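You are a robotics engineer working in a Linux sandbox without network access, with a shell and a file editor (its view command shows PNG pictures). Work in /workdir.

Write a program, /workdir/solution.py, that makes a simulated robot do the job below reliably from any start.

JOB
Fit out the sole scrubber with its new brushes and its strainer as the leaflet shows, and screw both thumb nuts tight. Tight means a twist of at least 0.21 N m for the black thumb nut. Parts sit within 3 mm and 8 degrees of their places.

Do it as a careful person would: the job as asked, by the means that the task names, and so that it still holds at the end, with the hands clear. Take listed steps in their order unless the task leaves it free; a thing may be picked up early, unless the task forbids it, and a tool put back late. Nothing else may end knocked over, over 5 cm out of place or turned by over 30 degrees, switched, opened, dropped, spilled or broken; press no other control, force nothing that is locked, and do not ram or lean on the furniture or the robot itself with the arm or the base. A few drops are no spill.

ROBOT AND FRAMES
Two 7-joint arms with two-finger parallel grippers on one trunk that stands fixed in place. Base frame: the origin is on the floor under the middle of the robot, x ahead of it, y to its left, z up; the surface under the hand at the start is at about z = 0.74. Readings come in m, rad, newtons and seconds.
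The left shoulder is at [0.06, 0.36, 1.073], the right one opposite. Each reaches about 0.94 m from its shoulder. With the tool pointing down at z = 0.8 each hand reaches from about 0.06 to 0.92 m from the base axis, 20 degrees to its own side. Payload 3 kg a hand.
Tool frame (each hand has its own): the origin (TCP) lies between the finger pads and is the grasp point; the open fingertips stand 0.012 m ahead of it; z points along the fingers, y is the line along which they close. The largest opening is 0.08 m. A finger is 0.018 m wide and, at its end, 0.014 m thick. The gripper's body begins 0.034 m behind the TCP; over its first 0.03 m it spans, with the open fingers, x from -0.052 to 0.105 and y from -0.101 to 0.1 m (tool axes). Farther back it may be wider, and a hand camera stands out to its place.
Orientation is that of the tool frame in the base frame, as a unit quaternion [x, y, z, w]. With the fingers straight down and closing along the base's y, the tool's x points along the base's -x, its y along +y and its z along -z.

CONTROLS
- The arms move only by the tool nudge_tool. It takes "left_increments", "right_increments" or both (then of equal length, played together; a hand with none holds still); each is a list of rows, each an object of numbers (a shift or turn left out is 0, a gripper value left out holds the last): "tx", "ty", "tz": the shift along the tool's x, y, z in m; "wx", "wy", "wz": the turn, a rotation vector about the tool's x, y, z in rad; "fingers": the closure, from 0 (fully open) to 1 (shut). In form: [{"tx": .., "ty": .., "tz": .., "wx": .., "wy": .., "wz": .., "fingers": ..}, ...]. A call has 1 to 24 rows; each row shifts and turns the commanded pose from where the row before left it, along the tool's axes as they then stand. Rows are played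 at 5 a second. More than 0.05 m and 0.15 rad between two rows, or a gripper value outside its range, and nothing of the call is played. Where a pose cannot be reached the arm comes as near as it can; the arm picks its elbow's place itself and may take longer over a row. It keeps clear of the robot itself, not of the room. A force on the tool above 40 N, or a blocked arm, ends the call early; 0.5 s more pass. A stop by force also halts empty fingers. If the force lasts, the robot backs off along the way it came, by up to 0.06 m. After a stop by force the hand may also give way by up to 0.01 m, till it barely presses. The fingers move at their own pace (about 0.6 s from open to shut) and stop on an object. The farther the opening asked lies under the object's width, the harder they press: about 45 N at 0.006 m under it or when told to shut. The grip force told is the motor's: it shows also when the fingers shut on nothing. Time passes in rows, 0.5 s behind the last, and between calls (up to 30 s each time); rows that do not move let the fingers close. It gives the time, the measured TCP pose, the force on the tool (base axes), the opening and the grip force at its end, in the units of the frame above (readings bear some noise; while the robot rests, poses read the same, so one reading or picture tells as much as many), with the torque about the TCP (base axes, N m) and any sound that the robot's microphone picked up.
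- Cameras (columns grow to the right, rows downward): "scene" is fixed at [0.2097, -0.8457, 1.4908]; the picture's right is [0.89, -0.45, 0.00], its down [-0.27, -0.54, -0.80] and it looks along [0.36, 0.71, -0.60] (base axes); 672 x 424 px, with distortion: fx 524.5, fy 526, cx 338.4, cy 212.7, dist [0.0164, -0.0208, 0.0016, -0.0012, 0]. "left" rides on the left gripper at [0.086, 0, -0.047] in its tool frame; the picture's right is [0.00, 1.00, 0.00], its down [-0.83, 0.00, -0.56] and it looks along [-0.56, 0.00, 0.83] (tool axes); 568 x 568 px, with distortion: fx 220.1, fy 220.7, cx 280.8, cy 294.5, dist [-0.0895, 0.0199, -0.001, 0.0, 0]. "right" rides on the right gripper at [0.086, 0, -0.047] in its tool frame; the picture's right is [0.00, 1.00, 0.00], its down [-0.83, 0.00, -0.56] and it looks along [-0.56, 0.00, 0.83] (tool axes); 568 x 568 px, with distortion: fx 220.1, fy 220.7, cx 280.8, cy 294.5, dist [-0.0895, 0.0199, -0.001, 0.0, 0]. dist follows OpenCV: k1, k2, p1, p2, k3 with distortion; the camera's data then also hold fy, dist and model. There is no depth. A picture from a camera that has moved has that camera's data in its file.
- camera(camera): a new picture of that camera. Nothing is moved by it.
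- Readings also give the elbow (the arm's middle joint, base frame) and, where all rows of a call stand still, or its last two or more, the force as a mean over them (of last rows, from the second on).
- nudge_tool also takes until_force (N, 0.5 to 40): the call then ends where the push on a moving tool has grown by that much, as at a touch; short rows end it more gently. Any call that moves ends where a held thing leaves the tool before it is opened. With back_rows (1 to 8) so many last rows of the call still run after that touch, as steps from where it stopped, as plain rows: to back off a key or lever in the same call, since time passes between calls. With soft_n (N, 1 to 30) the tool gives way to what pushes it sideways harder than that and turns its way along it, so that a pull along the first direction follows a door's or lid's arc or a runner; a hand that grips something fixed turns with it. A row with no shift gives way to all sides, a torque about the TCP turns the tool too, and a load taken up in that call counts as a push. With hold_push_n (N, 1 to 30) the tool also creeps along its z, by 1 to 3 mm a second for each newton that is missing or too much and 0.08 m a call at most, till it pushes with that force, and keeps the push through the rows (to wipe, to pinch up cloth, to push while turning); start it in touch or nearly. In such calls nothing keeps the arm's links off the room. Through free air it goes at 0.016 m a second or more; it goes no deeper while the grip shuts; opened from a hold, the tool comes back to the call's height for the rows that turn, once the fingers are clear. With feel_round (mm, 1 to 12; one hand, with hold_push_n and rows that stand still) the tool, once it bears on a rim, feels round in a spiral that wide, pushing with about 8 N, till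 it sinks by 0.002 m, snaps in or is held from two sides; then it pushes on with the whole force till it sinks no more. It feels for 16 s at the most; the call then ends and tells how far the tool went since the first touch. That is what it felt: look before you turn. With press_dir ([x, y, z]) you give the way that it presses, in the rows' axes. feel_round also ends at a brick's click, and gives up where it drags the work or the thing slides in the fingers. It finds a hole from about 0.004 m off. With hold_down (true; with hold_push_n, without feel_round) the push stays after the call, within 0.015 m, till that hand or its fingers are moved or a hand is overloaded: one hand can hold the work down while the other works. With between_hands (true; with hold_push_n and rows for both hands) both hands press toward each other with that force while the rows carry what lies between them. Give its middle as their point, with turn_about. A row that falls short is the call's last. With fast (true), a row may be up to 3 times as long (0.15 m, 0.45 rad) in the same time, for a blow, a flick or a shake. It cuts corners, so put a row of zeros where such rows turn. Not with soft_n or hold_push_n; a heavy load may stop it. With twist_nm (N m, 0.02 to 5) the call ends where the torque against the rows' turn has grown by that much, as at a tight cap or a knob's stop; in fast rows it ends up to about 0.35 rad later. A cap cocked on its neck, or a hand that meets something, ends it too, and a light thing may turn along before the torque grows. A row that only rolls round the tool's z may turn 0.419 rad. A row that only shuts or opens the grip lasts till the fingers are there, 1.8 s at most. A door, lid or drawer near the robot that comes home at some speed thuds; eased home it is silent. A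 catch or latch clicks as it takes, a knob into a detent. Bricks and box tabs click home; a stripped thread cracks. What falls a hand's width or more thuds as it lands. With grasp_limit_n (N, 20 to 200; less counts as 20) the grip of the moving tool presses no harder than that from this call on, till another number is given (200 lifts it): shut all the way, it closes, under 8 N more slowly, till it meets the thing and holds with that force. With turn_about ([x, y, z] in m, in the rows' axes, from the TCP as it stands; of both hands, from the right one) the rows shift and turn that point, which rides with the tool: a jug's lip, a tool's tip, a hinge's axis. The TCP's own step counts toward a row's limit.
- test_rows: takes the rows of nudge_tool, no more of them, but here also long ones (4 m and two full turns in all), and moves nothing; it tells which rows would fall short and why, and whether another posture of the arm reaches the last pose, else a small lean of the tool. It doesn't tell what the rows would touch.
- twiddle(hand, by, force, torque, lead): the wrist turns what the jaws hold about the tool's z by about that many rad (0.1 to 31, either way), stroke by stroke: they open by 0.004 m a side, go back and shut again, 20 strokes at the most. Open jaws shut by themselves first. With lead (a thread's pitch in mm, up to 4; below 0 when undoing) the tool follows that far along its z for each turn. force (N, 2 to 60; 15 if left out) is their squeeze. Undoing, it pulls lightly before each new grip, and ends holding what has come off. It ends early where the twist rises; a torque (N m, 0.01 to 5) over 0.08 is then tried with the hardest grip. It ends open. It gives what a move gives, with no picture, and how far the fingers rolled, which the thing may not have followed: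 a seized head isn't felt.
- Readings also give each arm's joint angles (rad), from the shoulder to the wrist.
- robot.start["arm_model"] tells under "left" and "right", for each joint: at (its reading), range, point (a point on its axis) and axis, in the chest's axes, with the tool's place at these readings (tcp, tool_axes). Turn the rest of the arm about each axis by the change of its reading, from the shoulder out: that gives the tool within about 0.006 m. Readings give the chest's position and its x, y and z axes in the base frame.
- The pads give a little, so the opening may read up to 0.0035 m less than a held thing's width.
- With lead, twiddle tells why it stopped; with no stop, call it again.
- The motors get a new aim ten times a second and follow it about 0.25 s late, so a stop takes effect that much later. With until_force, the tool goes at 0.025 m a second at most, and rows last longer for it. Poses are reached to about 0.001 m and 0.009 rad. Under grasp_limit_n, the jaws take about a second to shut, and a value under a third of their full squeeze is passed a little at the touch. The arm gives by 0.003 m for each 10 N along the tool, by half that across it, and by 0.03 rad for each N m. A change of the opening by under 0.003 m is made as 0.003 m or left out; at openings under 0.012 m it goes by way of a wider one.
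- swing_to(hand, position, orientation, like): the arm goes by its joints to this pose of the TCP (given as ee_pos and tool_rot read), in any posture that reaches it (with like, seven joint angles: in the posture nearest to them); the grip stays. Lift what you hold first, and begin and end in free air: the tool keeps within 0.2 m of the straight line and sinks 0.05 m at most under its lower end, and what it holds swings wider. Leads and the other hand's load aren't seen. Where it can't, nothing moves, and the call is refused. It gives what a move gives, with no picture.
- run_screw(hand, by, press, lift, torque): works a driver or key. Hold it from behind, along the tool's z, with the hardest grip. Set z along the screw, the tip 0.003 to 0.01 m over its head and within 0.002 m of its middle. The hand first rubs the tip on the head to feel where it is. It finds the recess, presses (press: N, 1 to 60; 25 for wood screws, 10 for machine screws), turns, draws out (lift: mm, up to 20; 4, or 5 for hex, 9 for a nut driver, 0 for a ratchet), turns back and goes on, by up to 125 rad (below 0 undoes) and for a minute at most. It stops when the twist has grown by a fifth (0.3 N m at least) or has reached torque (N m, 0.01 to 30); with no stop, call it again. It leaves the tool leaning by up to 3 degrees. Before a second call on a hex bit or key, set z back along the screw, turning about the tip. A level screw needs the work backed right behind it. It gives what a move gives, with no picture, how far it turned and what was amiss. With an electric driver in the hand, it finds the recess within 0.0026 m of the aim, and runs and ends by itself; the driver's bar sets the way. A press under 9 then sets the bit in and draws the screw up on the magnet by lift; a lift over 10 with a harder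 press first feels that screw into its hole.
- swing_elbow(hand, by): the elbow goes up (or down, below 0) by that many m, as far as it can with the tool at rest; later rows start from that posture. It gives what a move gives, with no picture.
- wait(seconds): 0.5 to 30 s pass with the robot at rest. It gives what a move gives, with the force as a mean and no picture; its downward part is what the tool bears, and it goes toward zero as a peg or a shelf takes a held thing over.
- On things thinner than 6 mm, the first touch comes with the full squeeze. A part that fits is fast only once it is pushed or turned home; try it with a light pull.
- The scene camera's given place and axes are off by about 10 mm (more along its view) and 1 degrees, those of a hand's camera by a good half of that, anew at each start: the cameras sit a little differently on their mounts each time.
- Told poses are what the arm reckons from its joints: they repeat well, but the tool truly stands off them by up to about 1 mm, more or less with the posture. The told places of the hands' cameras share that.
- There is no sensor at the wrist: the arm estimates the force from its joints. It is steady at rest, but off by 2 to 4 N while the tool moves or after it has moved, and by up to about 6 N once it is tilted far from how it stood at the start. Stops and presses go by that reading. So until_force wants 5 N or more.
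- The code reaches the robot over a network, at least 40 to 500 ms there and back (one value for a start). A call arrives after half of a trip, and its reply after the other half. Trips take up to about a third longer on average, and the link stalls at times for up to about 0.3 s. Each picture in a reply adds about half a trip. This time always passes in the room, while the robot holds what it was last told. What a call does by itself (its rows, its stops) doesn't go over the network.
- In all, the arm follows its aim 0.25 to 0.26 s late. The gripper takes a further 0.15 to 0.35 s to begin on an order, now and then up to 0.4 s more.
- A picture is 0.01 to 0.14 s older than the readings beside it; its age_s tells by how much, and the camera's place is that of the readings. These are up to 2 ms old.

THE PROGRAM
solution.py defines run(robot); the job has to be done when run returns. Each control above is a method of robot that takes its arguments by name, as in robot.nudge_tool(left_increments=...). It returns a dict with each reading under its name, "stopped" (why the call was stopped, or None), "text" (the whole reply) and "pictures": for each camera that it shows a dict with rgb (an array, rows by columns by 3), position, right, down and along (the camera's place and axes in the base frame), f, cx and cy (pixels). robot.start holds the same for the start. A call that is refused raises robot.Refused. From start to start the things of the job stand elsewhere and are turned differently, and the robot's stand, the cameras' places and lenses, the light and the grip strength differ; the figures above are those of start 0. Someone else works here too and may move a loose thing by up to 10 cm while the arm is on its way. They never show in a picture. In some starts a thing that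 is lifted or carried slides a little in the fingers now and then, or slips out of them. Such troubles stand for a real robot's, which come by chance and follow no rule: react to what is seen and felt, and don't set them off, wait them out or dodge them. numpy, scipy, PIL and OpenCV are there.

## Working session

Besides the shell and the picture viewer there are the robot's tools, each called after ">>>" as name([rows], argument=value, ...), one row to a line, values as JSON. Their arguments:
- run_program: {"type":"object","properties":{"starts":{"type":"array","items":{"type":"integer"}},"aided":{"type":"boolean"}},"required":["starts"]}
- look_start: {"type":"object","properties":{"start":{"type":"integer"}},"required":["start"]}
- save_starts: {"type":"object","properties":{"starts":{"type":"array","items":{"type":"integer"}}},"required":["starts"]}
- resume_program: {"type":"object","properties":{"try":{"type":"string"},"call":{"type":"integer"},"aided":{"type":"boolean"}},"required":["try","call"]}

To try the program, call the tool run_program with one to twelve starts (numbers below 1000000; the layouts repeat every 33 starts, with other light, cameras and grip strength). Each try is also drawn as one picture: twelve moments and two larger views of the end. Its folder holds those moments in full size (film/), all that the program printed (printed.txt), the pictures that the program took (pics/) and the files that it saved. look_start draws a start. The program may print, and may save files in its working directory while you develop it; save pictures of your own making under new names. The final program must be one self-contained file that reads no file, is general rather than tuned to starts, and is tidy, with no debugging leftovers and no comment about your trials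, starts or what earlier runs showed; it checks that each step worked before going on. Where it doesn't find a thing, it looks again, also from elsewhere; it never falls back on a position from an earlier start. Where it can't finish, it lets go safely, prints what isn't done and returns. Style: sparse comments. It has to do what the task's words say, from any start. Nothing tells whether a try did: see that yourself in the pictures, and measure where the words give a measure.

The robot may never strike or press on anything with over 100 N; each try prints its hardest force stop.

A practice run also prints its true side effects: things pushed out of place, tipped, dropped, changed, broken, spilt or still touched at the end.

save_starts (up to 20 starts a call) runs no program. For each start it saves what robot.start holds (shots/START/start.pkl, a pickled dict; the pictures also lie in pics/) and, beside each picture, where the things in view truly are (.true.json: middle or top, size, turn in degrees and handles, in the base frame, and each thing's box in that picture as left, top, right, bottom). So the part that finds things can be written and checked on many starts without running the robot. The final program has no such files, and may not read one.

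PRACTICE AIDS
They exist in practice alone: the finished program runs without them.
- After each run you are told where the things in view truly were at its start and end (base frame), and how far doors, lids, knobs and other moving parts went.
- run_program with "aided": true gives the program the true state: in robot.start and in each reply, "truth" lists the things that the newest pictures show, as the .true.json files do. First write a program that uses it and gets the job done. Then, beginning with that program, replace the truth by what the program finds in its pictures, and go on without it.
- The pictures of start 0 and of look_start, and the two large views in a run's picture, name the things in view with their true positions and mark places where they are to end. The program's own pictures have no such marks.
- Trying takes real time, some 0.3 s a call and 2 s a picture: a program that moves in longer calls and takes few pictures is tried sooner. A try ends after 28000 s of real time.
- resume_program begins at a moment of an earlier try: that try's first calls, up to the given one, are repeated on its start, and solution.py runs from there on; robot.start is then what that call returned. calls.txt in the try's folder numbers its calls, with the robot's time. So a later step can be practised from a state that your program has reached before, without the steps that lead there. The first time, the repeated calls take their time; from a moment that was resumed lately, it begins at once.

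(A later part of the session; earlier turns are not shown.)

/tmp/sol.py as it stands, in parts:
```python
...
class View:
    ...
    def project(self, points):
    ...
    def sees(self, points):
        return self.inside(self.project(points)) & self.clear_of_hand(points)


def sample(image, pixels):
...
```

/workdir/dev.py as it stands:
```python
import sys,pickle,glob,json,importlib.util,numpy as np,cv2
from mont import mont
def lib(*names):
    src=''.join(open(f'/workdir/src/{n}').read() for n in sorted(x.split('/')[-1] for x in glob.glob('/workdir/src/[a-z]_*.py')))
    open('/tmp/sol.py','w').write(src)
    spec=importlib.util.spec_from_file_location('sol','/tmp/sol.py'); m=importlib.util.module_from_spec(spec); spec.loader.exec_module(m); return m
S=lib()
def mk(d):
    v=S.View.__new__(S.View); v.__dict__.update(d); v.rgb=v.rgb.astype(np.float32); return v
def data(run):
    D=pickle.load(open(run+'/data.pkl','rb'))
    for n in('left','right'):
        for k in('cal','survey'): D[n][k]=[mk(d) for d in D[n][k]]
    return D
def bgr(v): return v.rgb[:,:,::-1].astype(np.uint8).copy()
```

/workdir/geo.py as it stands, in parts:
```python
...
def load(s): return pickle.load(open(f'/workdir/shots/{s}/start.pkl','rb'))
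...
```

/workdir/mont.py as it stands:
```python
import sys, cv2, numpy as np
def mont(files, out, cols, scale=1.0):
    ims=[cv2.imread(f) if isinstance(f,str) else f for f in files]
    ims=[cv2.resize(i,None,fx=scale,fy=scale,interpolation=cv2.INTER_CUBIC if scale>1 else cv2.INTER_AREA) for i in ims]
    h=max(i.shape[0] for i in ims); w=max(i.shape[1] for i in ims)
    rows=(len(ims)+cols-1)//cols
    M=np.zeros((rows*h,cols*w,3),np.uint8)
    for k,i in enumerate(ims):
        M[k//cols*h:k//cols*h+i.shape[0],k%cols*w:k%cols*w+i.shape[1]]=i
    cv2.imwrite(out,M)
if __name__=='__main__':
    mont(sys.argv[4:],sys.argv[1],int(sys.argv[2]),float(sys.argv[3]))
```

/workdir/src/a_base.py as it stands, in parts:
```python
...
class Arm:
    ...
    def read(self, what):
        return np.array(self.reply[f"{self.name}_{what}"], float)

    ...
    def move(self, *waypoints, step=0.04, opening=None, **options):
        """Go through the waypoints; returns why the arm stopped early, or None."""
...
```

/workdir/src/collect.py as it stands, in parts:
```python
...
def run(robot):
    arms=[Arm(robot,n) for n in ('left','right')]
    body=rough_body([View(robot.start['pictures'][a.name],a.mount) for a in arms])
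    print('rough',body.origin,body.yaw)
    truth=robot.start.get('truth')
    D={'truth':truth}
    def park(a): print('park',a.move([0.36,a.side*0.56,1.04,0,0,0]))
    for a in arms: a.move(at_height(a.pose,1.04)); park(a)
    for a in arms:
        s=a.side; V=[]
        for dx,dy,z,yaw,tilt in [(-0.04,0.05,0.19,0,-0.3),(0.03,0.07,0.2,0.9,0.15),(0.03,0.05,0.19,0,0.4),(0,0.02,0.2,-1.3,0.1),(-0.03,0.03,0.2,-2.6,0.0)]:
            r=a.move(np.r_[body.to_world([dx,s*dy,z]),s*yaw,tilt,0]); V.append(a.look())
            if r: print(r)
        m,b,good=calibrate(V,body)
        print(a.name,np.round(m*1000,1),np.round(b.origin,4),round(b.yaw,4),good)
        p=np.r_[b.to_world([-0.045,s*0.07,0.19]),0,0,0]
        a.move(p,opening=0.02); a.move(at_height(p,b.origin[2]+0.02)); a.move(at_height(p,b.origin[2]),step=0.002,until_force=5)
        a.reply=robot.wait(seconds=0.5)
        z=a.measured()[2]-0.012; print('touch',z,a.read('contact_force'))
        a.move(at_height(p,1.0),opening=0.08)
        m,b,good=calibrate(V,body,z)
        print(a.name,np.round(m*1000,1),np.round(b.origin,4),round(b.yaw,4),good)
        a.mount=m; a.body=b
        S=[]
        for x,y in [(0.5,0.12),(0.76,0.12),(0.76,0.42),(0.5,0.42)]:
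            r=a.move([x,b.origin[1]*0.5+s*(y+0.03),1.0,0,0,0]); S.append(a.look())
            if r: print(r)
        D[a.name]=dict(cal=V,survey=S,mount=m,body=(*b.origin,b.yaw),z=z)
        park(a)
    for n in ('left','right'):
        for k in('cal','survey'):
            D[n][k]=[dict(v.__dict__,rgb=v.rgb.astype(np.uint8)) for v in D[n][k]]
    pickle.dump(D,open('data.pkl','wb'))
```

View /workdir/v/a.png

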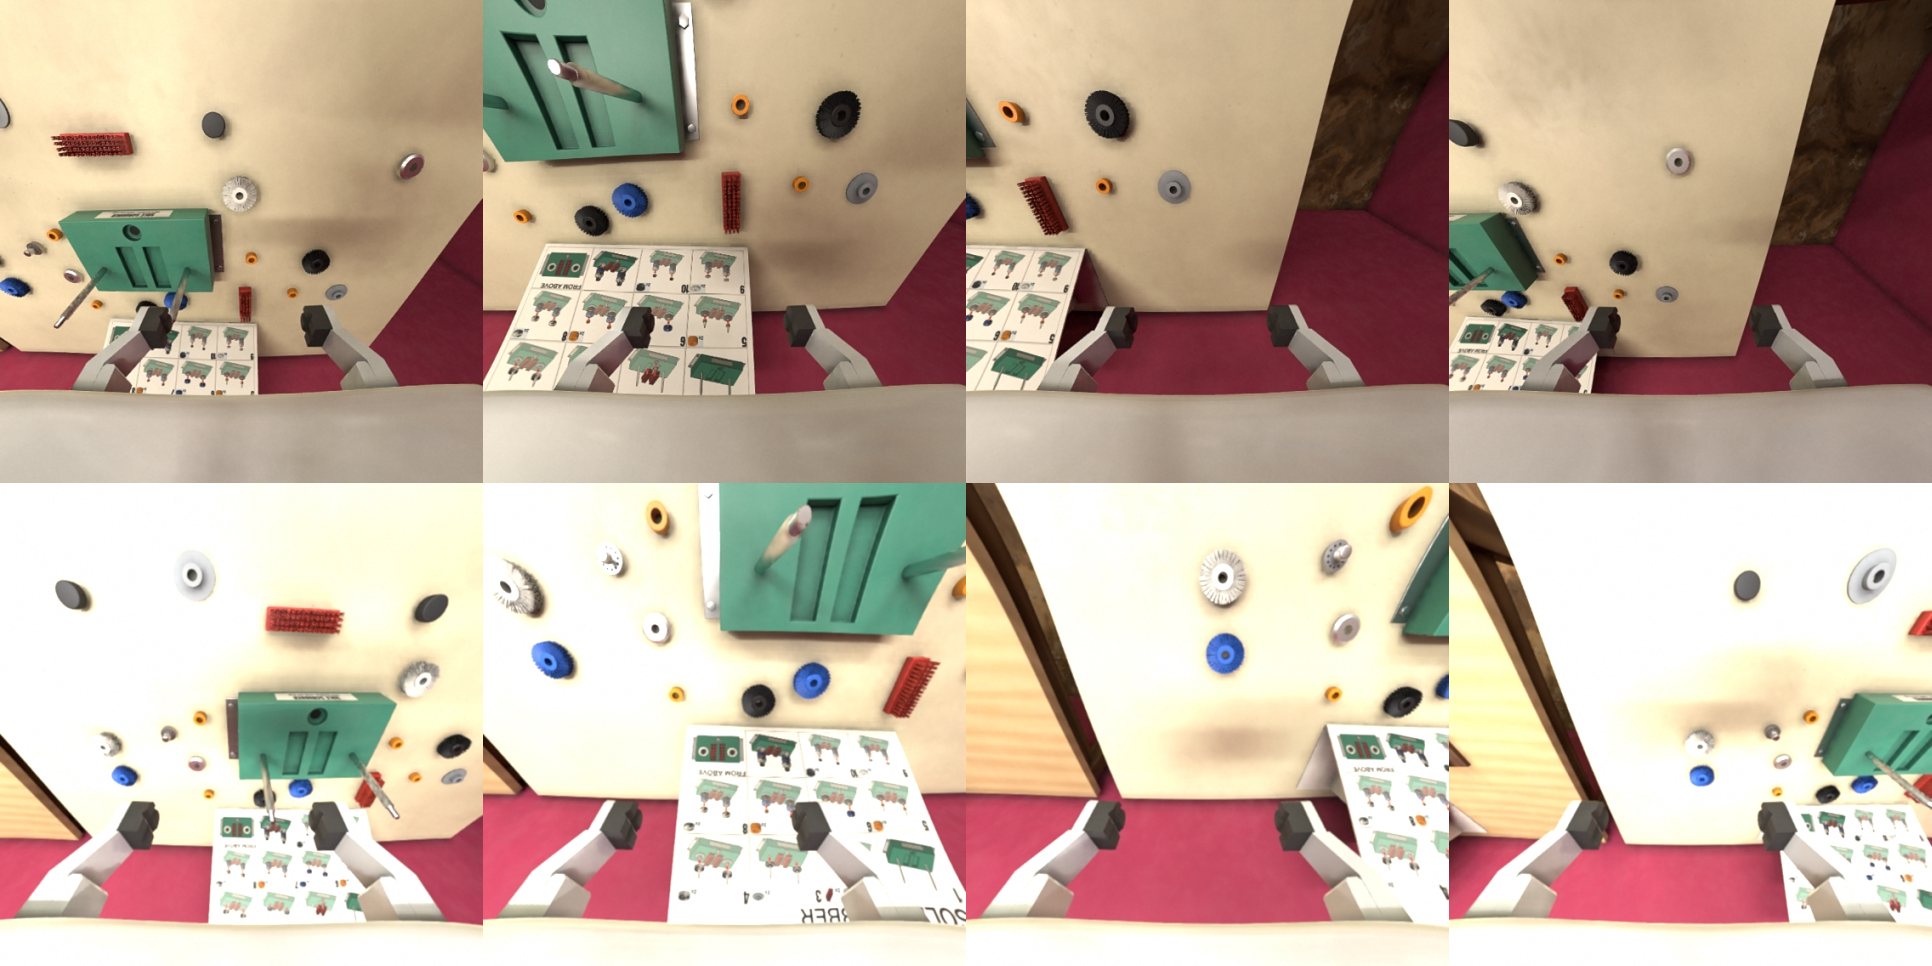

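View /workdir/start0/pics/000_scene.png

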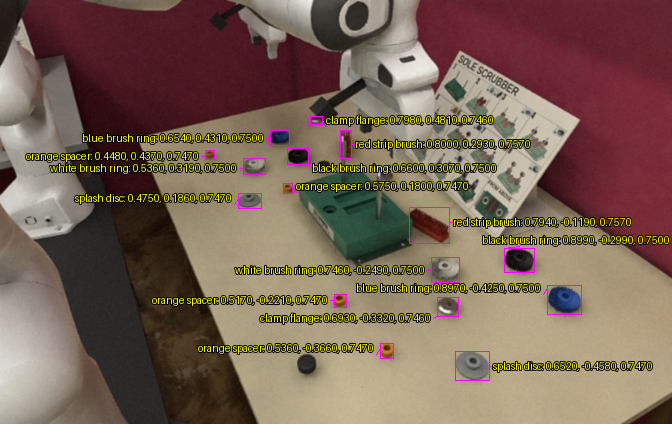

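```bash
cd /workdir && cat > st.py <<'E'
from geo import *
import sys
for s in map(int,sys.argv[1:]):
    D=load(s); o=[]
    for n in('left','right'):
        im=D['pictures'][n]['rgb'].astype(np.float32)
        t=im[60:300,100:470].reshape(-1,3); med=np.median(t,0)
        g=im.mean(2); noise=np.median(np.abs(g-cv2.GaussianBlur(g,(0,0),2))[20:150,150:400])*1.48
        f=g[340:450,120:230]; a=np.hypot(*np.gradient(cv2.GaussianBlur(f,(0,0),0.6))); b=np.hypot(*np.gradient(cv2.GaussianBlur(f,(0,0),2.5)))
        o.append('%3d %3d %3d n%.1f sharp%.2f'%(*med,noise,np.percentile(a,99)/np.percentile(b,99)))
    print('%2d'%s,' | '.join(o))
E
python st.py $(seq 0 32)
```

```text
 0 193 162 125 n2.2 sharp2.21 | 212 191 157 n0.8 sharp1.99
 1 172 158 130 n1.5 sharp2.76 | 173 158 130 n1.5 sharp2.84
 2 183 161 134 n2.1 sharp2.52 | 223 206 177 n1.1 sharp2.34
 3 168 151 127 n1.9 sharp2.11 | 199 177 146 n2.1 sharp2.38
 4 168 152 126 n1.5 sharp2.35 | 145 128 106 n0.7 sharp2.17
 5 162 144 117 n2.6 sharp2.90 | 176 161 134 n1.8 sharp2.33
 6 183 157 122 n2.0 sharp2.71 | 206 179 142 n1.7 sharp2.10
 7 156 140 114 n1.8 sharp2.60 | 178 164 139 n1.3 sharp2.60
 8 153 134 103 n2.4 sharp2.27 | 166 149 120 n0.7 sharp2.38
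 9 171 154 124 n0.8 sharp2.15 | 213 189 152 n0.9 sharp2.42
10 119 105  84 n2.4 sharp2.40 | 206 180 140 n1.1 sharp2.44
11 187 158 126 n2.6 sharp2.60 | 175 153 124 n1.4 sharp2.33
12 175 144 104 n2.4 sharp2.67 | 200 176 140 n0.7 sharp2.35
13 185 160 127 n1.1 sharp2.41 | 181 161 133 n1.7 sharp2.53
14 183 171 142 n1.4 sharp2.36 | 169 153 125 n0.9 sharp2.27
15 176 154 123 n1.1 sharp2.51 | 205 180 144 n1.3 sharp2.31
16 193 175 147 n2.3 sharp2.47 | 186 167 141 n2.0 sharp2.48
17 163 144 121 n2.1 sharp2.71 | 179 164 143 n0.7 sharp2.48
18 155 137 108 n1.5 sharp2.65 | 211 184 146 n1.6 sharp2.39
19 180 161 133 n0.8 sharp2.80 | 163 149 125 n2.1 sharp2.70
20 202 179 142 n1.2 sharp2.14 | 193 167 131 n0.8 sharp2.23
21 161 143 111 n0.9 sharp2.70 | 202 180 142 n1.4 sharp2.11
22 175 152 119 n1.0 sharp2.98 | 212 186 146 n2.1 sharp2.81
23 204 178 139 n1.2 sharp2.31 | 206 179 141 n1.9 sharp2.08
24 176 160 129 n2.1 sharp2.41 | 169 149 119 n1.9 sharp2.31
25 172 154 125 n0.9 sharp2.55 | 201 184 148 n1.3 sharp2.31
26 182 160 126 n1.1 sharp2.83 | 255 254 235 n0.5 sharp2.29
27 150 126  94 n2.1 sharp2.96 | 186 161 124 n0.9 sharp2.15
28 177 151 119 n2.0 sharp2.18 | 216 187 147 n2.3 sharp2.44
29 145 135 114 n2.1 sharp1.95 | 181 166 143 n1.7 sharp2.38
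30 172 151 120 n1.0 sharp2.91 | 181 160 125 n1.7 sharp2.23
31 165 150 122 n0.7 sharp2.49 | 198 172 137 n1.4 sharp2.06
32 163 142 107 n0.8 sharp2.35 | 182 162 126 n0.9 sharp2.47
```

```bash
cd /workdir && python - <<'E'
s=open('src/collect.py').read()
s=s.replace("for x,y in [(0.5,0.12),(0.76,0.12),(0.76,0.42),(0.5,0.42)]:","for x,y in [(0.45,0.13),(0.62,0.13),(0.78,0.15),(0.78,0.43),(0.62,0.45),(0.45,0.43)]:")
s=s.replace("r=a.move([x,b.origin[1]*0.5+s*(y+0.03),1.0,0,0,0])","r=a.move([x,s*y,0.99,0,0,0])")
s=s.replace("def park(a): print('park',a.move([0.36,a.side*0.56,1.04,0,0,0]))","def park(a): a.move([0.36,a.side*0.56,1.04,0,0,0])")
s=s.replace("        print(a.name,np.round(m*1000,1),np.round(b.origin,4),round(b.yaw,4),good)\n        p=","        p=")
s=s.replace("; print('touch',z,a.read('contact_force'))","")
s=s.replace("    print('rough',body.origin,body.yaw)\n","")
open('src/collect.py','w').write(s)
E
cat src/a_base.py src/collect.py > solution.py
```

```text
(no output)
```

>>> run_program(starts=[0,3,10,12,15,20,26,27,29,31])

```text
start 0: the program ran to its end; ended at 127 s after 82 calls; force stops 0; side effects: none; picture: runs/008_start0/film.png
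truly, at the start (base frame, m): splash disc middle [0.475, 0.186, 0.747], turned -166.0 degrees; black brush ring middle [0.66, 0.307, 0.75], turned 39.0 degrees; orange spacer middle [0.575, 0.18, 0.747], turned 178.0 degrees; blue brush ring middle [0.654, 0.431, 0.75], turned -60.0 degrees; orange spacer middle [0.448, 0.437, 0.747], turned -149.0 degrees; white brush ring middle [0.536, 0.319, 0.75], turned -45.0 degrees; clamp flange middle [0.798, 0.481, 0.746], turned -14.0 degrees; red strip brush middle [0.8, 0.293, 0.757], turned 153.0 degrees; splash disc middle [0.652, -0.458, 0.747], turned 175.0 degrees; black brush ring middle [0.899, -0.299, 0.75], turned -53.0 degrees; orange spacer middle [0.517, -0.221, 0.747], turned -8.0 degrees; blue brush ring middle [0.897, -0.425, 0.75], turned 59.0 degrees; orange spacer middle [0.536, -0.366, 0.747], turned -37.0 degrees; white brush ring middle [0.746, -0.249, 0.75], turned 27.0 degrees; clamp flange middle [0.693, -0.332, 0.746], turned -138.0 degrees; red strip brush middle [0.794, -0.119, 0.757], turned 16.0 degrees
truly, at the end (base frame, m): splash disc middle [0.475, 0.186, 0.747], turned -166.0 degrees; black brush ring middle [0.66, 0.307, 0.75], turned 39.0 degrees; orange spacer middle [0.575, 0.18, 0.747], turned 178.0 degrees; blue brush ring middle [0.654, 0.431, 0.75], turned -60.0 degrees; orange spacer middle [0.448, 0.437, 0.747], turned -149.0 degrees; white brush ring middle [0.536, 0.319, 0.75], turned -45.0 degrees; clamp flange middle [0.798, 0.481, 0.746], turned -14.0 degrees; red strip brush middle [0.8, 0.293, 0.757], turned 153.0 degrees; splash disc middle [0.652, -0.458, 0.747], turned 175.0 degrees; black brush ring middle [0.899, -0.299, 0.75], turned -53.0 degrees; orange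 spacer middle [0.517, -0.221, 0.747], turned -8.0 degrees; blue brush ring middle [0.897, -0.425, 0.75], turned 59.0 degrees; orange spacer middle [0.536, -0.366, 0.747], turned -37.0 degrees; white brush ring middle [0.746, -0.249, 0.75], turned 27.0 degrees; clamp flange middle [0.693, -0.332, 0.746], turned -138.0 degrees; red strip brush middle [0.794, -0.119, 0.757], turned 16.0 degrees
left [ 8.   7.3  4.1  0.2  6.5 -9.2] [6.642e-01 5.000e-04 7.895e-01] 0.0071 True
right [-0.   4.8 -2.8  0.9  7.9  1.8] [ 6.657e-01 -1.000e-04  7.902e-01] -0.0011 True

start 3: the program ran to its end; ended at 130 s after 82 calls; force stops 0; side effects: none; picture: runs/008_start3/film.png
truly, at the start (base frame, m): splash disc middle [0.518, 0.319, 0.747], turned 60.0 degrees; black brush ring middle [0.847, 0.494, 0.75], turned 100.0 degrees; orange spacer middle [0.68, 0.289, 0.747], turned 70.0 degrees; blue brush ring middle [0.841, 0.401, 0.75], turned -7.0 degrees; orange spacer middle [0.733, 0.404, 0.747], turned 48.0 degrees; white brush ring middle [0.636, 0.394, 0.75], turned -60.0 degrees; clamp flange middle [0.682, 0.509, 0.746], turned -174.0 degrees; red strip brush middle [0.787, 0.176, 0.757], turned -123.0 degrees; splash disc middle [0.757, 0.05, 0.747], turned 56.0 degrees; black brush ring middle [0.464, 0.031, 0.75], turned -131.0 degrees; orange spacer middle [0.646, -0.373, 0.747], turned 94.0 degrees; blue brush ring middle [0.511, -0.279, 0.75], turned 126.0 degrees; orange spacer middle [0.754, -0.033, 0.747], turned -177.0 degrees; white brush ring middle [0.744, -0.288, 0.75], turned -34.0 degrees; clamp flange middle [0.673, -0.163, 0.746], turned -45.0 degrees; red strip brush middle [0.788, -0.2, 0.757], turned -77.0 degrees
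truly, at the end (base frame, m): splash disc middle [0.518, 0.319, 0.747], turned 60.0 degrees; black brush ring middle [0.847, 0.494, 0.75], turned 100.0 degrees; orange spacer middle [0.68, 0.289, 0.747], turned 70.0 degrees; blue brush ring middle [0.841, 0.401, 0.75], turned -7.0 degrees; orange spacer middle [0.733, 0.404, 0.747], turned 48.0 degrees; white brush ring middle [0.636, 0.394, 0.75], turned -60.0 degrees; clamp flange middle [0.682, 0.509, 0.746], turned -174.0 degrees; red strip brush middle [0.787, 0.176, 0.757], turned -123.0 degrees; splash disc middle [0.757, 0.05, 0.747], turned 56.0 degrees; black brush ring middle [0.464, 0.031, 0.75], turned -131.0 degrees; orange spacer middle [0.646, -0.373, 0.747], turned 94.0 degrees; blue brush ring middle [0.511, -0.279, 0.75], turned 126.0 degrees; orange spacer middle [0.754, -0.033, 0.747], turned -177.0 degrees; white brush ring middle [0.744, -0.288, 0.75], turned -34.0 degrees; clamp flange middle [0.673, -0.163, 0.746], turned -45.0 degrees; red strip brush middle [0.788, -0.2, 0.757], turned -77.0 degrees
left [ 2.5  5.4 -7.4  3.4  2.  -9.7] [0.6173 0.1004 0.7902] 0.0033 True
right [ 0.2  1.2  2.6  1.4  9.3 -8.5] [0.6153 0.0989 0.7903] 0.0018 True

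start 10: the program ran to its end; ended at 129 s after 82 calls; force stops 0; side effects: none; picture: runs/008_start10/film.png
truly, at the start (base frame, m): splash disc middle [0.637, 0.367, 0.747], turned 160.0 degrees; black brush ring middle [0.544, 0.356, 0.75], turned -10.0 degrees; orange spacer middle [0.551, 0.235, 0.747], turned 141.0 degrees; blue brush ring middle [0.647, 0.263, 0.75], turned 148.0 degrees; orange spacer middle [0.756, 0.13, 0.747], turned 100.0 degrees; white brush ring middle [0.455, 0.206, 0.75], turned 69.0 degrees; clamp flange middle [0.882, 0.341, 0.746], turned 64.0 degrees; red strip brush middle [0.767, 0.221, 0.757], turned 129.0 degrees; splash disc middle [0.456, -0.077, 0.747], turned -118.0 degrees; black brush ring middle [0.462, 0.069, 0.75], turned -155.0 degrees; orange spacer middle [0.827, -0.029, 0.747], turned -38.0 degrees; blue brush ring middle [0.672, -0.161, 0.75], turned 64.0 degrees; orange spacer middle [0.837, -0.37, 0.747], turned 113.0 degrees; white brush ring middle [0.668, -0.442, 0.75], turned 91.0 degrees; clamp flange middle [0.8, -0.088, 0.746], turned -113.0 degrees; red strip brush middle [0.777, -0.301, 0.757], turned 66.0 degrees
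truly, at the end (base frame, m): splash disc middle [0.637, 0.367, 0.747], turned 160.0 degrees; black brush ring middle [0.544, 0.356, 0.75], turned -10.0 degrees; orange spacer middle [0.551, 0.235, 0.747], turned 141.0 degrees; blue brush ring middle [0.647, 0.263, 0.75], turned 148.0 degrees; orange spacer middle [0.756, 0.13, 0.747], turned 100.0 degrees; white brush ring middle [0.455, 0.206, 0.75], turned 69.0 degrees; clamp flange middle [0.882, 0.341, 0.746], turned 64.0 degrees; red strip brush middle [0.767, 0.221, 0.757], turned 129.0 degrees; splash disc middle [0.456, -0.077, 0.747], turned -118.0 degrees; black brush ring middle [0.462, 0.069, 0.75], turned -155.0 degrees; orange spacer middle [0.827, -0.029, 0.747], turned -38.0 degrees; blue brush ring middle [0.672, -0.161, 0.75], turned 64.0 degrees; orange spacer middle [0.837, -0.37, 0.747], turned 113.0 degrees; white brush ring middle [0.668, -0.442, 0.75], turned 91.0 degrees; clamp flange middle [0.8, -0.088, 0.746], turned -113.0 degrees; red strip brush middle [0.777, -0.301, 0.757], turned 66.0 degrees
left [  1.4  -1.1   4.1 -10.4   4.7  -2.4] [0.6143 0.0496 0.7905] 0.0024 True
right [ 1.2  1.3 -0.1  3.3 15.2 -2. ] [0.6147 0.0502 0.7903] 0.0028 True

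start 12: the program ran to its end; ended at 157 s after 82 calls; force stops 0; side effects: none; picture: runs/008_start12/film.png
truly, at the start (base frame, m): splash disc middle [0.601, 0.499, 0.747], turned -91.0 degrees; black brush ring middle [0.705, 0.422, 0.75], turned -6.0 degrees; orange spacer middle [0.697, 0.506, 0.747], turned -59.0 degrees; blue brush ring middle [0.361, 0.362, 0.75], turned 161.0 degrees; orange spacer middle [0.488, 0.2, 0.747], turned 71.0 degrees; white brush ring middle [0.408, 0.25, 0.75], turned 124.0 degrees; clamp flange middle [0.454, 0.521, 0.746], turned 42.0 degrees; red strip brush middle [0.752, 0.194, 0.757], turned -88.0 degrees; splash disc middle [0.62, -0.073, 0.747], turned -2.0 degrees; black brush ring middle [0.519, -0.362, 0.75], turned 118.0 degrees; orange spacer middle [0.694, -0.097, 0.747], turned -50.0 degrees; blue brush ring middle [0.468, -0.135, 0.75], turned 136.0 degrees; orange spacer middle [0.695, -0.198, 0.747], turned -25.0 degrees; white brush ring middle [0.918, -0.228, 0.75], turned 140.0 degrees; clamp flange middle [0.784, -0.154, 0.746], turned 140.0 degrees; red strip brush middle [0.759, -0.023, 0.757], turned -89.0 degrees
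truly, at the end (base frame, m): splash disc middle [0.601, 0.499, 0.747], turned -91.0 degrees; black brush ring middle [0.705, 0.422, 0.75], turned -6.0 degrees; orange spacer middle [0.697, 0.506, 0.747], turned -59.0 degrees; blue brush ring middle [0.361, 0.362, 0.75], turned 161.0 degrees; orange spacer middle [0.488, 0.2, 0.747], turned 71.0 degrees; white brush ring middle [0.408, 0.25, 0.75], turned 124.0 degrees; clamp flange middle [0.454, 0.521, 0.746], turned 42.0 degrees; red strip brush middle [0.752, 0.194, 0.757], turned -88.0 degrees; splash disc middle [0.62, -0.073, 0.747], turned -2.0 degrees; black brush ring middle [0.519, -0.362, 0.75], turned 118.0 degrees; orange spacer middle [0.694, -0.097, 0.747], turned -50.0 degrees; blue brush ring middle [0.468, -0.135, 0.75], turned 136.0 degrees; orange spacer middle [0.695, -0.198, 0.747], turned -25.0 degrees; white brush ring middle [0.918, -0.228, 0.75], turned 140.0 degrees; clamp flange middle [0.784, -0.154, 0.746], turned 140.0 degrees; red strip brush middle [0.759, -0.023, 0.757], turned -89.0 degrees
left [-3.7  1.6  0.   3.8 -1.1  0.4] [0.6166 0.1503 0.7899] 0.0016 True
the arm fell short
the arm fell short
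right [  0.9  -2.9  -0.4  20.6   6.2 -13.2] [0.6152 0.1491 0.789 ] 0.0104 True

start 15: the program ran to its end; ended at 160 s after 82 calls; force stops 0; side effects: none; picture: runs/008_start15/film.png
truly, at the start (base frame, m): splash disc middle [0.624, 0.251, 0.747], turned 8.0 degrees; black brush ring middle [0.481, 0.2, 0.75], turned 29.0 degrees; orange spacer middle [0.746, 0.131, 0.747], turned 74.0 degrees; blue brush ring middle [0.884, 0.404, 0.75], turned 53.0 degrees; orange spacer middle [0.509, 0.113, 0.747], turned -77.0 degrees; white brush ring middle [0.512, 0.312, 0.75], turned 7.0 degrees; clamp flange middle [0.711, 0.348, 0.746], turned 134.0 degrees; red strip brush middle [0.889, 0.494, 0.757], turned 82.0 degrees; splash disc middle [0.497, -0.107, 0.747], turned 63.0 degrees; black brush ring middle [0.859, -0.216, 0.75], turned 21.0 degrees; orange spacer middle [0.759, 0.053, 0.747], turned 160.0 degrees; blue brush ring middle [0.491, -0.273, 0.75], turned 54.0 degrees; orange spacer middle [0.616, -0.154, 0.747], turned -63.0 degrees; white brush ring middle [0.744, -0.198, 0.75], turned 104.0 degrees; clamp flange middle [0.663, -0.283, 0.746], turned 3.0 degrees; red strip brush middle [0.779, -0.068, 0.757], turned -63.0 degrees
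truly, at the end (base frame, m): splash disc middle [0.624, 0.251, 0.747], turned 8.0 degrees; black brush ring middle [0.481, 0.2, 0.75], turned 29.0 degrees; orange spacer middle [0.746, 0.131, 0.747], turned 74.0 degrees; blue brush ring middle [0.884, 0.404, 0.75], turned 53.0 degrees; orange spacer middle [0.509, 0.113, 0.747], turned -77.0 degrees; white brush ring middle [0.512, 0.312, 0.75], turned 7.0 degrees; clamp flange middle [0.711, 0.348, 0.746], turned 134.0 degrees; red strip brush middle [0.889, 0.494, 0.757], turned 82.0 degrees; splash disc middle [0.497, -0.107, 0.747], turned 63.0 degrees; black brush ring middle [0.859, -0.216, 0.75], turned 21.0 degrees; orange spacer middle [0.759, 0.053, 0.747], turned 160.0 degrees; blue brush ring middle [0.491, -0.273, 0.75], turned 54.0 degrees; orange spacer middle [0.616, -0.154, 0.747], turned -63.0 degrees; white brush ring middle [0.744, -0.198, 0.75], turned 104.0 degrees; clamp flange middle [0.663, -0.283, 0.746], turned 3.0 degrees; red strip brush middle [0.779, -0.068, 0.757], turned -63.0 degrees
left [  0.6   7.4   8.3  -0.7   3.5 -11.8] [0.6153 0.0492 0.7903] -0.0013 True
right [ 0.2 -2.  10.  -5.1  3.2 -5.1] [0.6146 0.0496 0.7901] -0.0008 True

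start 20: the program ran to its end; ended at 127 s after 82 calls; force stops 0; side effects: none; picture: runs/008_start20/film.png
truly, at the start (base frame, m): splash disc middle [0.538, 0.137, 0.747], turned -52.0 degrees; black brush ring middle [0.864, 0.358, 0.75], turned 13.0 degrees; orange spacer middle [0.521, -0.046, 0.747], turned -117.0 degrees; blue brush ring middle [0.847, 0.032, 0.75], turned 5.0 degrees; orange spacer middle [0.693, 0.202, 0.747], turned -110.0 degrees; white brush ring middle [0.464, 0.326, 0.75], turned 130.0 degrees; clamp flange middle [0.852, 0.15, 0.746], turned -79.0 degrees; red strip brush middle [0.755, 0.296, 0.757], turned 171.0 degrees; splash disc middle [0.832, -0.311, 0.747], turned -107.0 degrees; black brush ring middle [0.498, -0.186, 0.75], turned 26.0 degrees; orange spacer middle [0.482, -0.095, 0.747], turned -12.0 degrees; blue brush ring middle [0.842, -0.22, 0.75], turned -83.0 degrees; orange spacer middle [0.724, -0.433, 0.747], turned 124.0 degrees; white brush ring middle [0.757, -0.524, 0.75], turned 138.0 degrees; clamp flange middle [0.661, -0.26, 0.746], turned 124.0 degrees; red strip brush middle [0.817, -0.108, 0.757], turned 26.0 degrees
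truly, at the end (base frame, m): splash disc middle [0.538, 0.137, 0.747], turned -52.0 degrees; black brush ring middle [0.864, 0.358, 0.75], turned 13.0 degrees; orange spacer middle [0.521, -0.046, 0.747], turned -117.0 degrees; blue brush ring middle [0.847, 0.032, 0.75], turned 5.0 degrees; orange spacer middle [0.693, 0.202, 0.747], turned -110.0 degrees; white brush ring middle [0.464, 0.326, 0.75], turned 130.0 degrees; clamp flange middle [0.852, 0.15, 0.746], turned -79.0 degrees; red strip brush middle [0.755, 0.296, 0.757], turned 171.0 degrees; splash disc middle [0.832, -0.311, 0.747], turned -107.0 degrees; black brush ring middle [0.498, -0.186, 0.75], turned 26.0 degrees; orange spacer middle [0.482, -0.095, 0.747], turned -12.0 degrees; blue brush ring middle [0.842, -0.22, 0.75], turned -83.0 degrees; orange spacer middle [0.724, -0.433, 0.747], turned 124.0 degrees; white brush ring middle [0.757, -0.524, 0.75], turned 138.0 degrees; clamp flange middle [0.661, -0.26, 0.746], turned 124.0 degrees; red strip brush middle [0.817, -0.108, 0.757], turned 26.0 degrees
the arm fell short
left [  4.1  -7.2 -11.5   4.   -3.8   2. ] [ 0.6649 -0.0484  0.7911] -0.0035 True
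right [ 3.6  1.  16.8  8.3  6.7 -7.7] [ 0.6657 -0.0489  0.79  ] 0.001 True

start 26: the program ran to its end; ended at 151 s after 82 calls; force stops 0; side effects: none; picture: runs/008_start26/film.png
truly, at the start (base frame, m): splash disc middle [0.758, 0.378, 0.747], turned -19.0 degrees; black brush ring middle [0.652, 0.294, 0.75], turned 32.0 degrees; orange spacer middle [0.75, 0.261, 0.747], turned 176.0 degrees; blue brush ring middle [0.773, -0.028, 0.75], turned 16.0 degrees; orange spacer middle [0.643, 0.155, 0.747], turned -82.0 degrees; white brush ring middle [0.506, 0.13, 0.75], turned 91.0 degrees; clamp flange middle [0.456, 0.416, 0.746], turned 78.0 degrees; red strip brush middle [0.781, 0.145, 0.757], turned 92.0 degrees; splash disc middle [0.374, -0.23, 0.747], turned -27.0 degrees; black brush ring middle [0.809, -0.112, 0.75], turned 7.0 degrees; orange spacer middle [0.581, -0.244, 0.747], turned 76.0 degrees; blue brush ring middle [0.732, -0.444, 0.75], turned 92.0 degrees; orange spacer middle [0.796, -0.251, 0.747], turned -145.0 degrees; white brush ring middle [0.64, -0.451, 0.75], turned -119.0 degrees; clamp flange middle [0.695, -0.267, 0.746], turned 6.0 degrees; red strip brush middle [0.426, -0.084, 0.757], turned 178.0 degrees
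truly, at the end (base frame, m): splash disc middle [0.758, 0.378, 0.747], turned -19.0 degrees; black brush ring middle [0.652, 0.294, 0.75], turned 32.0 degrees; orange spacer middle [0.75, 0.261, 0.747], turned 176.0 degrees; blue brush ring middle [0.773, -0.028, 0.75], turned 16.0 degrees; orange spacer middle [0.643, 0.155, 0.747], turned -82.0 degrees; white brush ring middle [0.506, 0.13, 0.75], turned 91.0 degrees; clamp flange middle [0.456, 0.416, 0.746], turned 78.0 degrees; red strip brush middle [0.781, 0.145, 0.757], turned 92.0 degrees; splash disc middle [0.374, -0.23, 0.747], turned -27.0 degrees; black brush ring middle [0.809, -0.112, 0.75], turned 7.0 degrees; orange spacer middle [0.581, -0.244, 0.747], turned 76.0 degrees; blue brush ring middle [0.732, -0.444, 0.75], turned 92.0 degrees; orange spacer middle [0.796, -0.251, 0.747], turned -145.0 degrees; white brush ring middle [0.64, -0.451, 0.75], turned -119.0 degrees; clamp flange middle [0.695, -0.267, 0.746], turned 6.0 degrees; red strip brush middle [0.426, -0.084, 0.757], turned 178.0 degrees
left [  1.5  -0.1 -12.6  -8.5   7.1   7.2] [ 0.6146 -0.0483  0.7893] 0.0012 True
right [  4.7  -0.9   3.3   0.5 -12.2   4.2] [ 0.6152 -0.0498  0.7897] -0.0015 True

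start 27: the program ran to its end; ended at 144 s after 82 calls; force stops 0; side effects: none; picture: runs/008_start27/film.png
truly, at the start (base frame, m): splash disc middle [0.684, 0.422, 0.747], turned -176.0 degrees; black brush ring middle [0.589, 0.392, 0.75], turned -66.0 degrees; orange spacer middle [0.738, 0.12, 0.747], turned -57.0 degrees; blue brush ring middle [0.476, 0.365, 0.75], turned -109.0 degrees; orange spacer middle [0.757, 0.005, 0.747], turned -96.0 degrees; white brush ring middle [0.474, 0.111, 0.75], turned 85.0 degrees; clamp flange middle [0.469, 0.254, 0.746], turned -50.0 degrees; red strip brush middle [0.548, 0.492, 0.757], turned -51.0 degrees; splash disc middle [0.577, -0.212, 0.747], turned -136.0 degrees; black brush ring middle [0.898, -0.146, 0.75], turned -161.0 degrees; orange spacer middle [0.479, -0.124, 0.747], turned -173.0 degrees; blue brush ring middle [0.461, 0.012, 0.75], turned 168.0 degrees; orange spacer middle [0.718, -0.174, 0.747], turned -90.0 degrees; white brush ring middle [0.654, -0.468, 0.75], turned 36.0 degrees; clamp flange middle [0.575, -0.324, 0.746], turned -72.0 degrees; red strip brush middle [0.783, -0.297, 0.757], turned -162.0 degrees
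truly, at the end (base frame, m): splash disc middle [0.684, 0.422, 0.747], turned -176.0 degrees; black brush ring middle [0.589, 0.392, 0.75], turned -66.0 degrees; blue brush ring middle [0.476, 0.365, 0.75], turned -109.0 degrees; orange spacer middle [0.757, 0.005, 0.747], turned -96.0 degrees; white brush ring middle [0.474, 0.111, 0.75], turned 85.0 degrees; clamp flange middle [0.469, 0.254, 0.746], turned -50.0 degrees; red strip brush middle [0.548, 0.492, 0.757], turned -51.0 degrees; splash disc middle [0.577, -0.212, 0.747], turned -136.0 degrees; black brush ring middle [0.898, -0.146, 0.75], turned -161.0 degrees; orange spacer middle [0.479, -0.124, 0.747], turned -173.0 degrees; blue brush ring middle [0.461, 0.012, 0.75], turned 168.0 degrees; orange spacer middle [0.718, -0.174, 0.747], turned -90.0 degrees; white brush ring middle [0.654, -0.468, 0.75], turned 36.0 degrees; clamp flange middle [0.575, -0.324, 0.746], turned -72.0 degrees; red strip brush middle [0.783, -0.297, 0.757], turned -162.0 degrees; drain strainer middle [0.668, -0.165, 0.754], turned 144.0 degrees
left [ 1.4 -5.2 -7.6  3.8 -1.6  8.3] [0.6164 0.0502 0.7903] 0.0045 True
right [ 3.8 -0.1  1.1 -9.1 10.6  1. ] [0.6156 0.0493 0.7902] 0.0029 True

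start 29: the program ran to its end; ended at 118 s after 82 calls; force stops 0; side effects: none; picture: runs/008_start29/film.png
truly, at the start (base frame, m): splash disc middle [0.371, 0.278, 0.747], turned -117.0 degrees; black brush ring middle [0.628, 0.347, 0.75], turned 177.0 degrees; orange spacer middle [0.781, 0.417, 0.747], turned 35.0 degrees; blue brush ring middle [0.635, 0.143, 0.75], turned -164.0 degrees; orange spacer middle [0.746, 0.181, 0.747], turned -60.0 degrees; white brush ring middle [0.656, 0.252, 0.75], turned -78.0 degrees; clamp flange middle [0.508, 0.201, 0.746], turned -151.0 degrees; red strip brush middle [0.405, 0.037, 0.757], turned 176.0 degrees; splash disc middle [0.517, -0.374, 0.747], turned 35.0 degrees; black brush ring middle [0.797, -0.421, 0.75], turned -107.0 degrees; orange spacer middle [0.626, -0.452, 0.747], turned -102.0 degrees; blue brush ring middle [0.423, -0.514, 0.75], turned -129.0 degrees; orange spacer middle [0.749, -0.278, 0.747], turned 102.0 degrees; white brush ring middle [0.745, -0.517, 0.75], turned 154.0 degrees; clamp flange middle [0.605, -0.264, 0.746], turned -166.0 degrees; red strip brush middle [0.68, -0.346, 0.757], turned 159.0 degrees
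truly, at the end (base frame, m): splash disc middle [0.371, 0.278, 0.747], turned -117.0 degrees; black brush ring middle [0.628, 0.347, 0.75], turned 177.0 degrees; orange spacer middle [0.781, 0.417, 0.747], turned 35.0 degrees; blue brush ring middle [0.635, 0.143, 0.75], turned -164.0 degrees; orange spacer middle [0.746, 0.181, 0.747], turned -60.0 degrees; white brush ring middle [0.656, 0.252, 0.75], turned -78.0 degrees; clamp flange middle [0.508, 0.201, 0.746], turned -151.0 degrees; red strip brush middle [0.405, 0.037, 0.757], turned 176.0 degrees; splash disc middle [0.517, -0.374, 0.747], turned 35.0 degrees; black brush ring middle [0.797, -0.421, 0.75], turned -107.0 degrees; orange spacer middle [0.626, -0.452, 0.747], turned -102.0 degrees; blue brush ring middle [0.423, -0.514, 0.75], turned -129.0 degrees; white brush ring middle [0.745, -0.517, 0.75], turned 154.0 degrees; clamp flange middle [0.605, -0.264, 0.746], turned -166.0 degrees; red strip brush middle [0.68, -0.346, 0.757], turned 159.0 degrees; drain strainer middle [0.789, 0.012, 0.754], turned 55.0 degrees
left [ 0.2 -2.5 -3.4  8.1 -9.4  4. ] [ 0.6161 -0.0483  0.7895] 0.0037 True
right [ 0.8  1.   4.1  4.1 13.  -4. ] [ 0.6155 -0.05    0.7902] -0.0023 True

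start 31: the program ran to its end; ended at 139 s after 82 calls; force stops 0; side effects: none; picture: runs/008_start31/film.png
truly, at the start (base frame, m): splash disc middle [0.582, 0.431, 0.747], turned 172.0 degrees; black brush ring middle [0.786, 0.393, 0.75], turned 102.0 degrees; orange spacer middle [0.593, 0.282, 0.747], turned 128.0 degrees; blue brush ring middle [0.673, 0.394, 0.75], turned -102.0 degrees; orange spacer middle [0.776, 0.066, 0.747], turned 116.0 degrees; white brush ring middle [0.747, 0.24, 0.75], turned 0.0 degrees; clamp flange middle [0.375, 0.106, 0.746], turned 171.0 degrees; red strip brush middle [0.509, 0.331, 0.757], turned -113.0 degrees; splash disc middle [0.602, -0.42, 0.747], turned -101.0 degrees; black brush ring middle [0.344, -0.153, 0.75], turned -150.0 degrees; orange spacer middle [0.88, -0.207, 0.747], turned -137.0 degrees; blue brush ring middle [0.658, -0.186, 0.75], turned 25.0 degrees; orange spacer middle [0.834, -0.029, 0.747], turned 7.0 degrees; white brush ring middle [0.688, -0.398, 0.75], turned 16.0 degrees; clamp flange middle [0.461, -0.09, 0.746], turned 6.0 degrees; red strip brush middle [0.911, -0.306, 0.757], turned -130.0 degrees
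truly, at the end (base frame, m): splash disc middle [0.582, 0.431, 0.747], turned 172.0 degrees; black brush ring middle [0.786, 0.393, 0.75], turned 102.0 degrees; orange spacer middle [0.593, 0.282, 0.747], turned 128.0 degrees; blue brush ring middle [0.673, 0.394, 0.75], turned -102.0 degrees; orange spacer middle [0.776, 0.066, 0.747], turned 116.0 degrees; white brush ring middle [0.747, 0.24, 0.75], turned 0.0 degrees; clamp flange middle [0.375, 0.106, 0.746], turned 171.0 degrees; red strip brush middle [0.509, 0.331, 0.757], turned -113.0 degrees; splash disc middle [0.602, -0.42, 0.747], turned -101.0 degrees; black brush ring middle [0.344, -0.153, 0.75], turned -150.0 degrees; orange spacer middle [0.88, -0.207, 0.747], turned -137.0 degrees; blue brush ring middle [0.658, -0.186, 0.75], turned 25.0 degrees; orange spacer middle [0.834, -0.029, 0.747], turned 7.0 degrees; white brush ring middle [0.688, -0.398, 0.75], turned 16.0 degrees; clamp flange middle [0.461, -0.09, 0.746], turned 6.0 degrees; red strip brush middle [0.911, -0.306, 0.757], turned -130.0 degrees
left [  6.5  -2.    2.6   1.8 -10.8  -1.8] [0.6146 0.0486 0.7904] -0.0042 True
right [ 6.   3.4  5.   3.8  5.  -9.2] [0.6147 0.0509 0.7899] -0.0039 True
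```

```bash
cd /workdir && cut -c1-150 runs/008_start12/calls.txt | awk 'NR>0' | head -90 | cut -c1-110; python -c "
import pickle
D=pickle.load(open('shots/0/start.pkl','rb')); print(D['arm_model']['left']); print(D.keys())"
```

```text
1 1.8 s nudge_tool
2 4.6 s nudge_tool
3 5.8 s nudge_tool
4 9.5 s nudge_tool
5 13.1 s nudge_tool
6 14.6 s wait
7 15.0 s camera
8 18.4 s nudge_tool
9 19.8 s wait
10 20.3 s camera
11 23.4 s nudge_tool
12 24.9 s wait
13 25.4 s camera
14 29.2 s nudge_tool
15 30.7 s wait
16 31.1 s camera
17 34.8 s nudge_tool
18 36.3 s wait
19 36.7 s camera
20 42.7 s nudge_tool
21 45.1 s nudge_tool
22 47.2 s nudge_tool
23 48.6 s wait
24 51.1 s nudge_tool
25 53.4 s nudge_tool
26 54.9 s wait
27 55.3 s camera
28 57.8 s nudge_tool
29 59.3 s wait
30 59.7 s camera
31 62.2 s nudge_tool
32 63.7 s wait
33 64.1 s camera
34 68.0 s nudge_tool
35 69.6 s wait
36 70.1 s camera
37 72.6 s nudge_tool
38 74.0 s wait
39 74.6 s camera
40 77.8 s nudge_tool
41 79.3 s wait
42 79.8 s camera
43 82.3 s nudge_tool
44 87.9 s nudge_tool
45 89.4 s wait
46 89.9 s camera
47 94.0 s nudge_tool
48 95.5 s wait
49 95.9 s camera
50 98.8 s nudge_tool
51 100.2 s wait
52 100.6 s camera
53 102.2 s nudge_tool
54 103.6 s wait
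55 104.0 s camera
56 110.4 s nudge_tool
57 111.8 s wait
58 112.3 s camera
59 118.2 s nudge_tool
60 120.5 s nudge_tool
61 122.7 s nudge_tool
62 124.2 s wait
63 126.7 s nudge_tool
64 129.7 s nudge_tool
65 131.1 s wait
66 131.7 s camera
67 134.3 s nudge_tool
68 135.8 s wait
69 136.2 s camera
70 138.7 s nudge_tool
71 140.1 s wait
72 140.6 s camera
73 143.5 s nudge_tool
74 144.9 s wait
75 145.5 s camera
76 148.0 s nudge_tool
77 149.5 s wait
78 149.9 s camera
79 152.5 s nudge_tool
80 153.9 s wait
81 154.3 s camera
82 156.9 s nudge_tool
{'at': [0.10437, -0.07679, 0.11973, 2.10033, 0.01187, 1.11788, 0.21886], 'range': [[-2.86234, 2.86234], [-1.72788, 1.72788], [-2.86234, 2.86234], [0.10472, 3.03687], [-2.86234, 2.86234], [-0.57596, 3.12414], [-3.64774, 2.07694]], 'point': [[0.06, 0.36, 0.0], [0.06, 0.36, 0.0], [0.0359, 0.3625, 0.3151], [0.1161, 0.3442, 0.3213], [0.4881, 0.2605, 0.2273], [0.4881, 0.2605, 0.2273], [0.574, 0.2413, 0.1203]], 'axis': [[0.0, 0.0, -1.0], [0.1041, 0.9946, 0.0], [0.0762, -0.008, -0.9971], [0.2218, 0.9751, 0.0092], [-0.8775, 0.1955, 0.438], [0.2167, 0.9762, -0.0016], [0.0008, 0.0015, 1.0]], 'slides': [False, False, False, False, False, False, False], 'tcp': [0.5739, 0.2411, 0.0203], 'tool_axes': [[-1.0, -0.0005, 0.0008], [-0.0005, 1.0, -0.0015], [-0.0008, -0.0015, -1.0]]}
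dict_keys(['stopped', 'text', 'time_s', 'left_ee_pos', 'left_tool_rot', 'left_contact_force', 'left_wrist_torque', 'left_finger_gap', 'left_grasp_force', 'left_joint angles', 'left_elbow', 'right_ee_pos', 'right_tool_rot', 'right_contact_force', 'right_wrist_torque', 'right_finger_gap', 'right_grasp_force', 'right_joint angles', 'right_elbow', 'chest position', 'chest axes', 'pictures', 'arm_model'])
```

```bash
cd /workdir && cat >> dev.py <<'E'
def truth(s):
    T={}
    for c in('scene','left','right'):
        for t in json.load(open(f'/workdir/shots/{s%33}/pics/000_{c}.true.json'))['things']: T[(t['name'],*t['centre'])]=t
    return list(T.values())
def ortho(v,c,z,half=0.04,res=0.0005):
    g=np.arange(-half,half,res); X,Y=np.meshgrid(c[0]-g,c[1]-g,indexing='ij')
    return S.sample(v.rgb,v.project(np.stack([X,Y,np.full_like(X,z)],-1)))
E
python - <<'E'
from dev import *
ims=[]
for s in (0,10,26,29):
    D=data(f'runs/008_start{s}')
    V=[v for n in('left','right') for k in('cal','survey') for v in D[n][k]]
    for t in truth(s):
        if t['name'] in('splash disc','white brush ring','clamp flange','drain strainer') and t['centre'][1]<0:
            c=np.array(t['centre']); vs=sorted([v for v in V if v.sees(c)],key=lambda v:np.linalg.norm(v.at-c))[:4]
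            ims+=[ortho(v,c,0.752)[:,:,::-1].astype(np.uint8) for v in vs]
mont(ims,'v/a.png',12)
for s in range(33): print(s,len(truth(s)),end='; ')
E
```

```text
0 16; 1 16; 2 16; 3 16; 4 16; 5 16; 6 16; 7 16; 8 16; 9 16; 10 16; 11 16; 12 16; 13 16; 14 16; 15 16; 16 16; 17 16; 18 16; 19 16; 20 16; 21 16; 22 16; 23 16; 24 16; 25 16; 26 16; 27 16; 28 16; 29 16; 30 16; 31 16; 32 16; 
```

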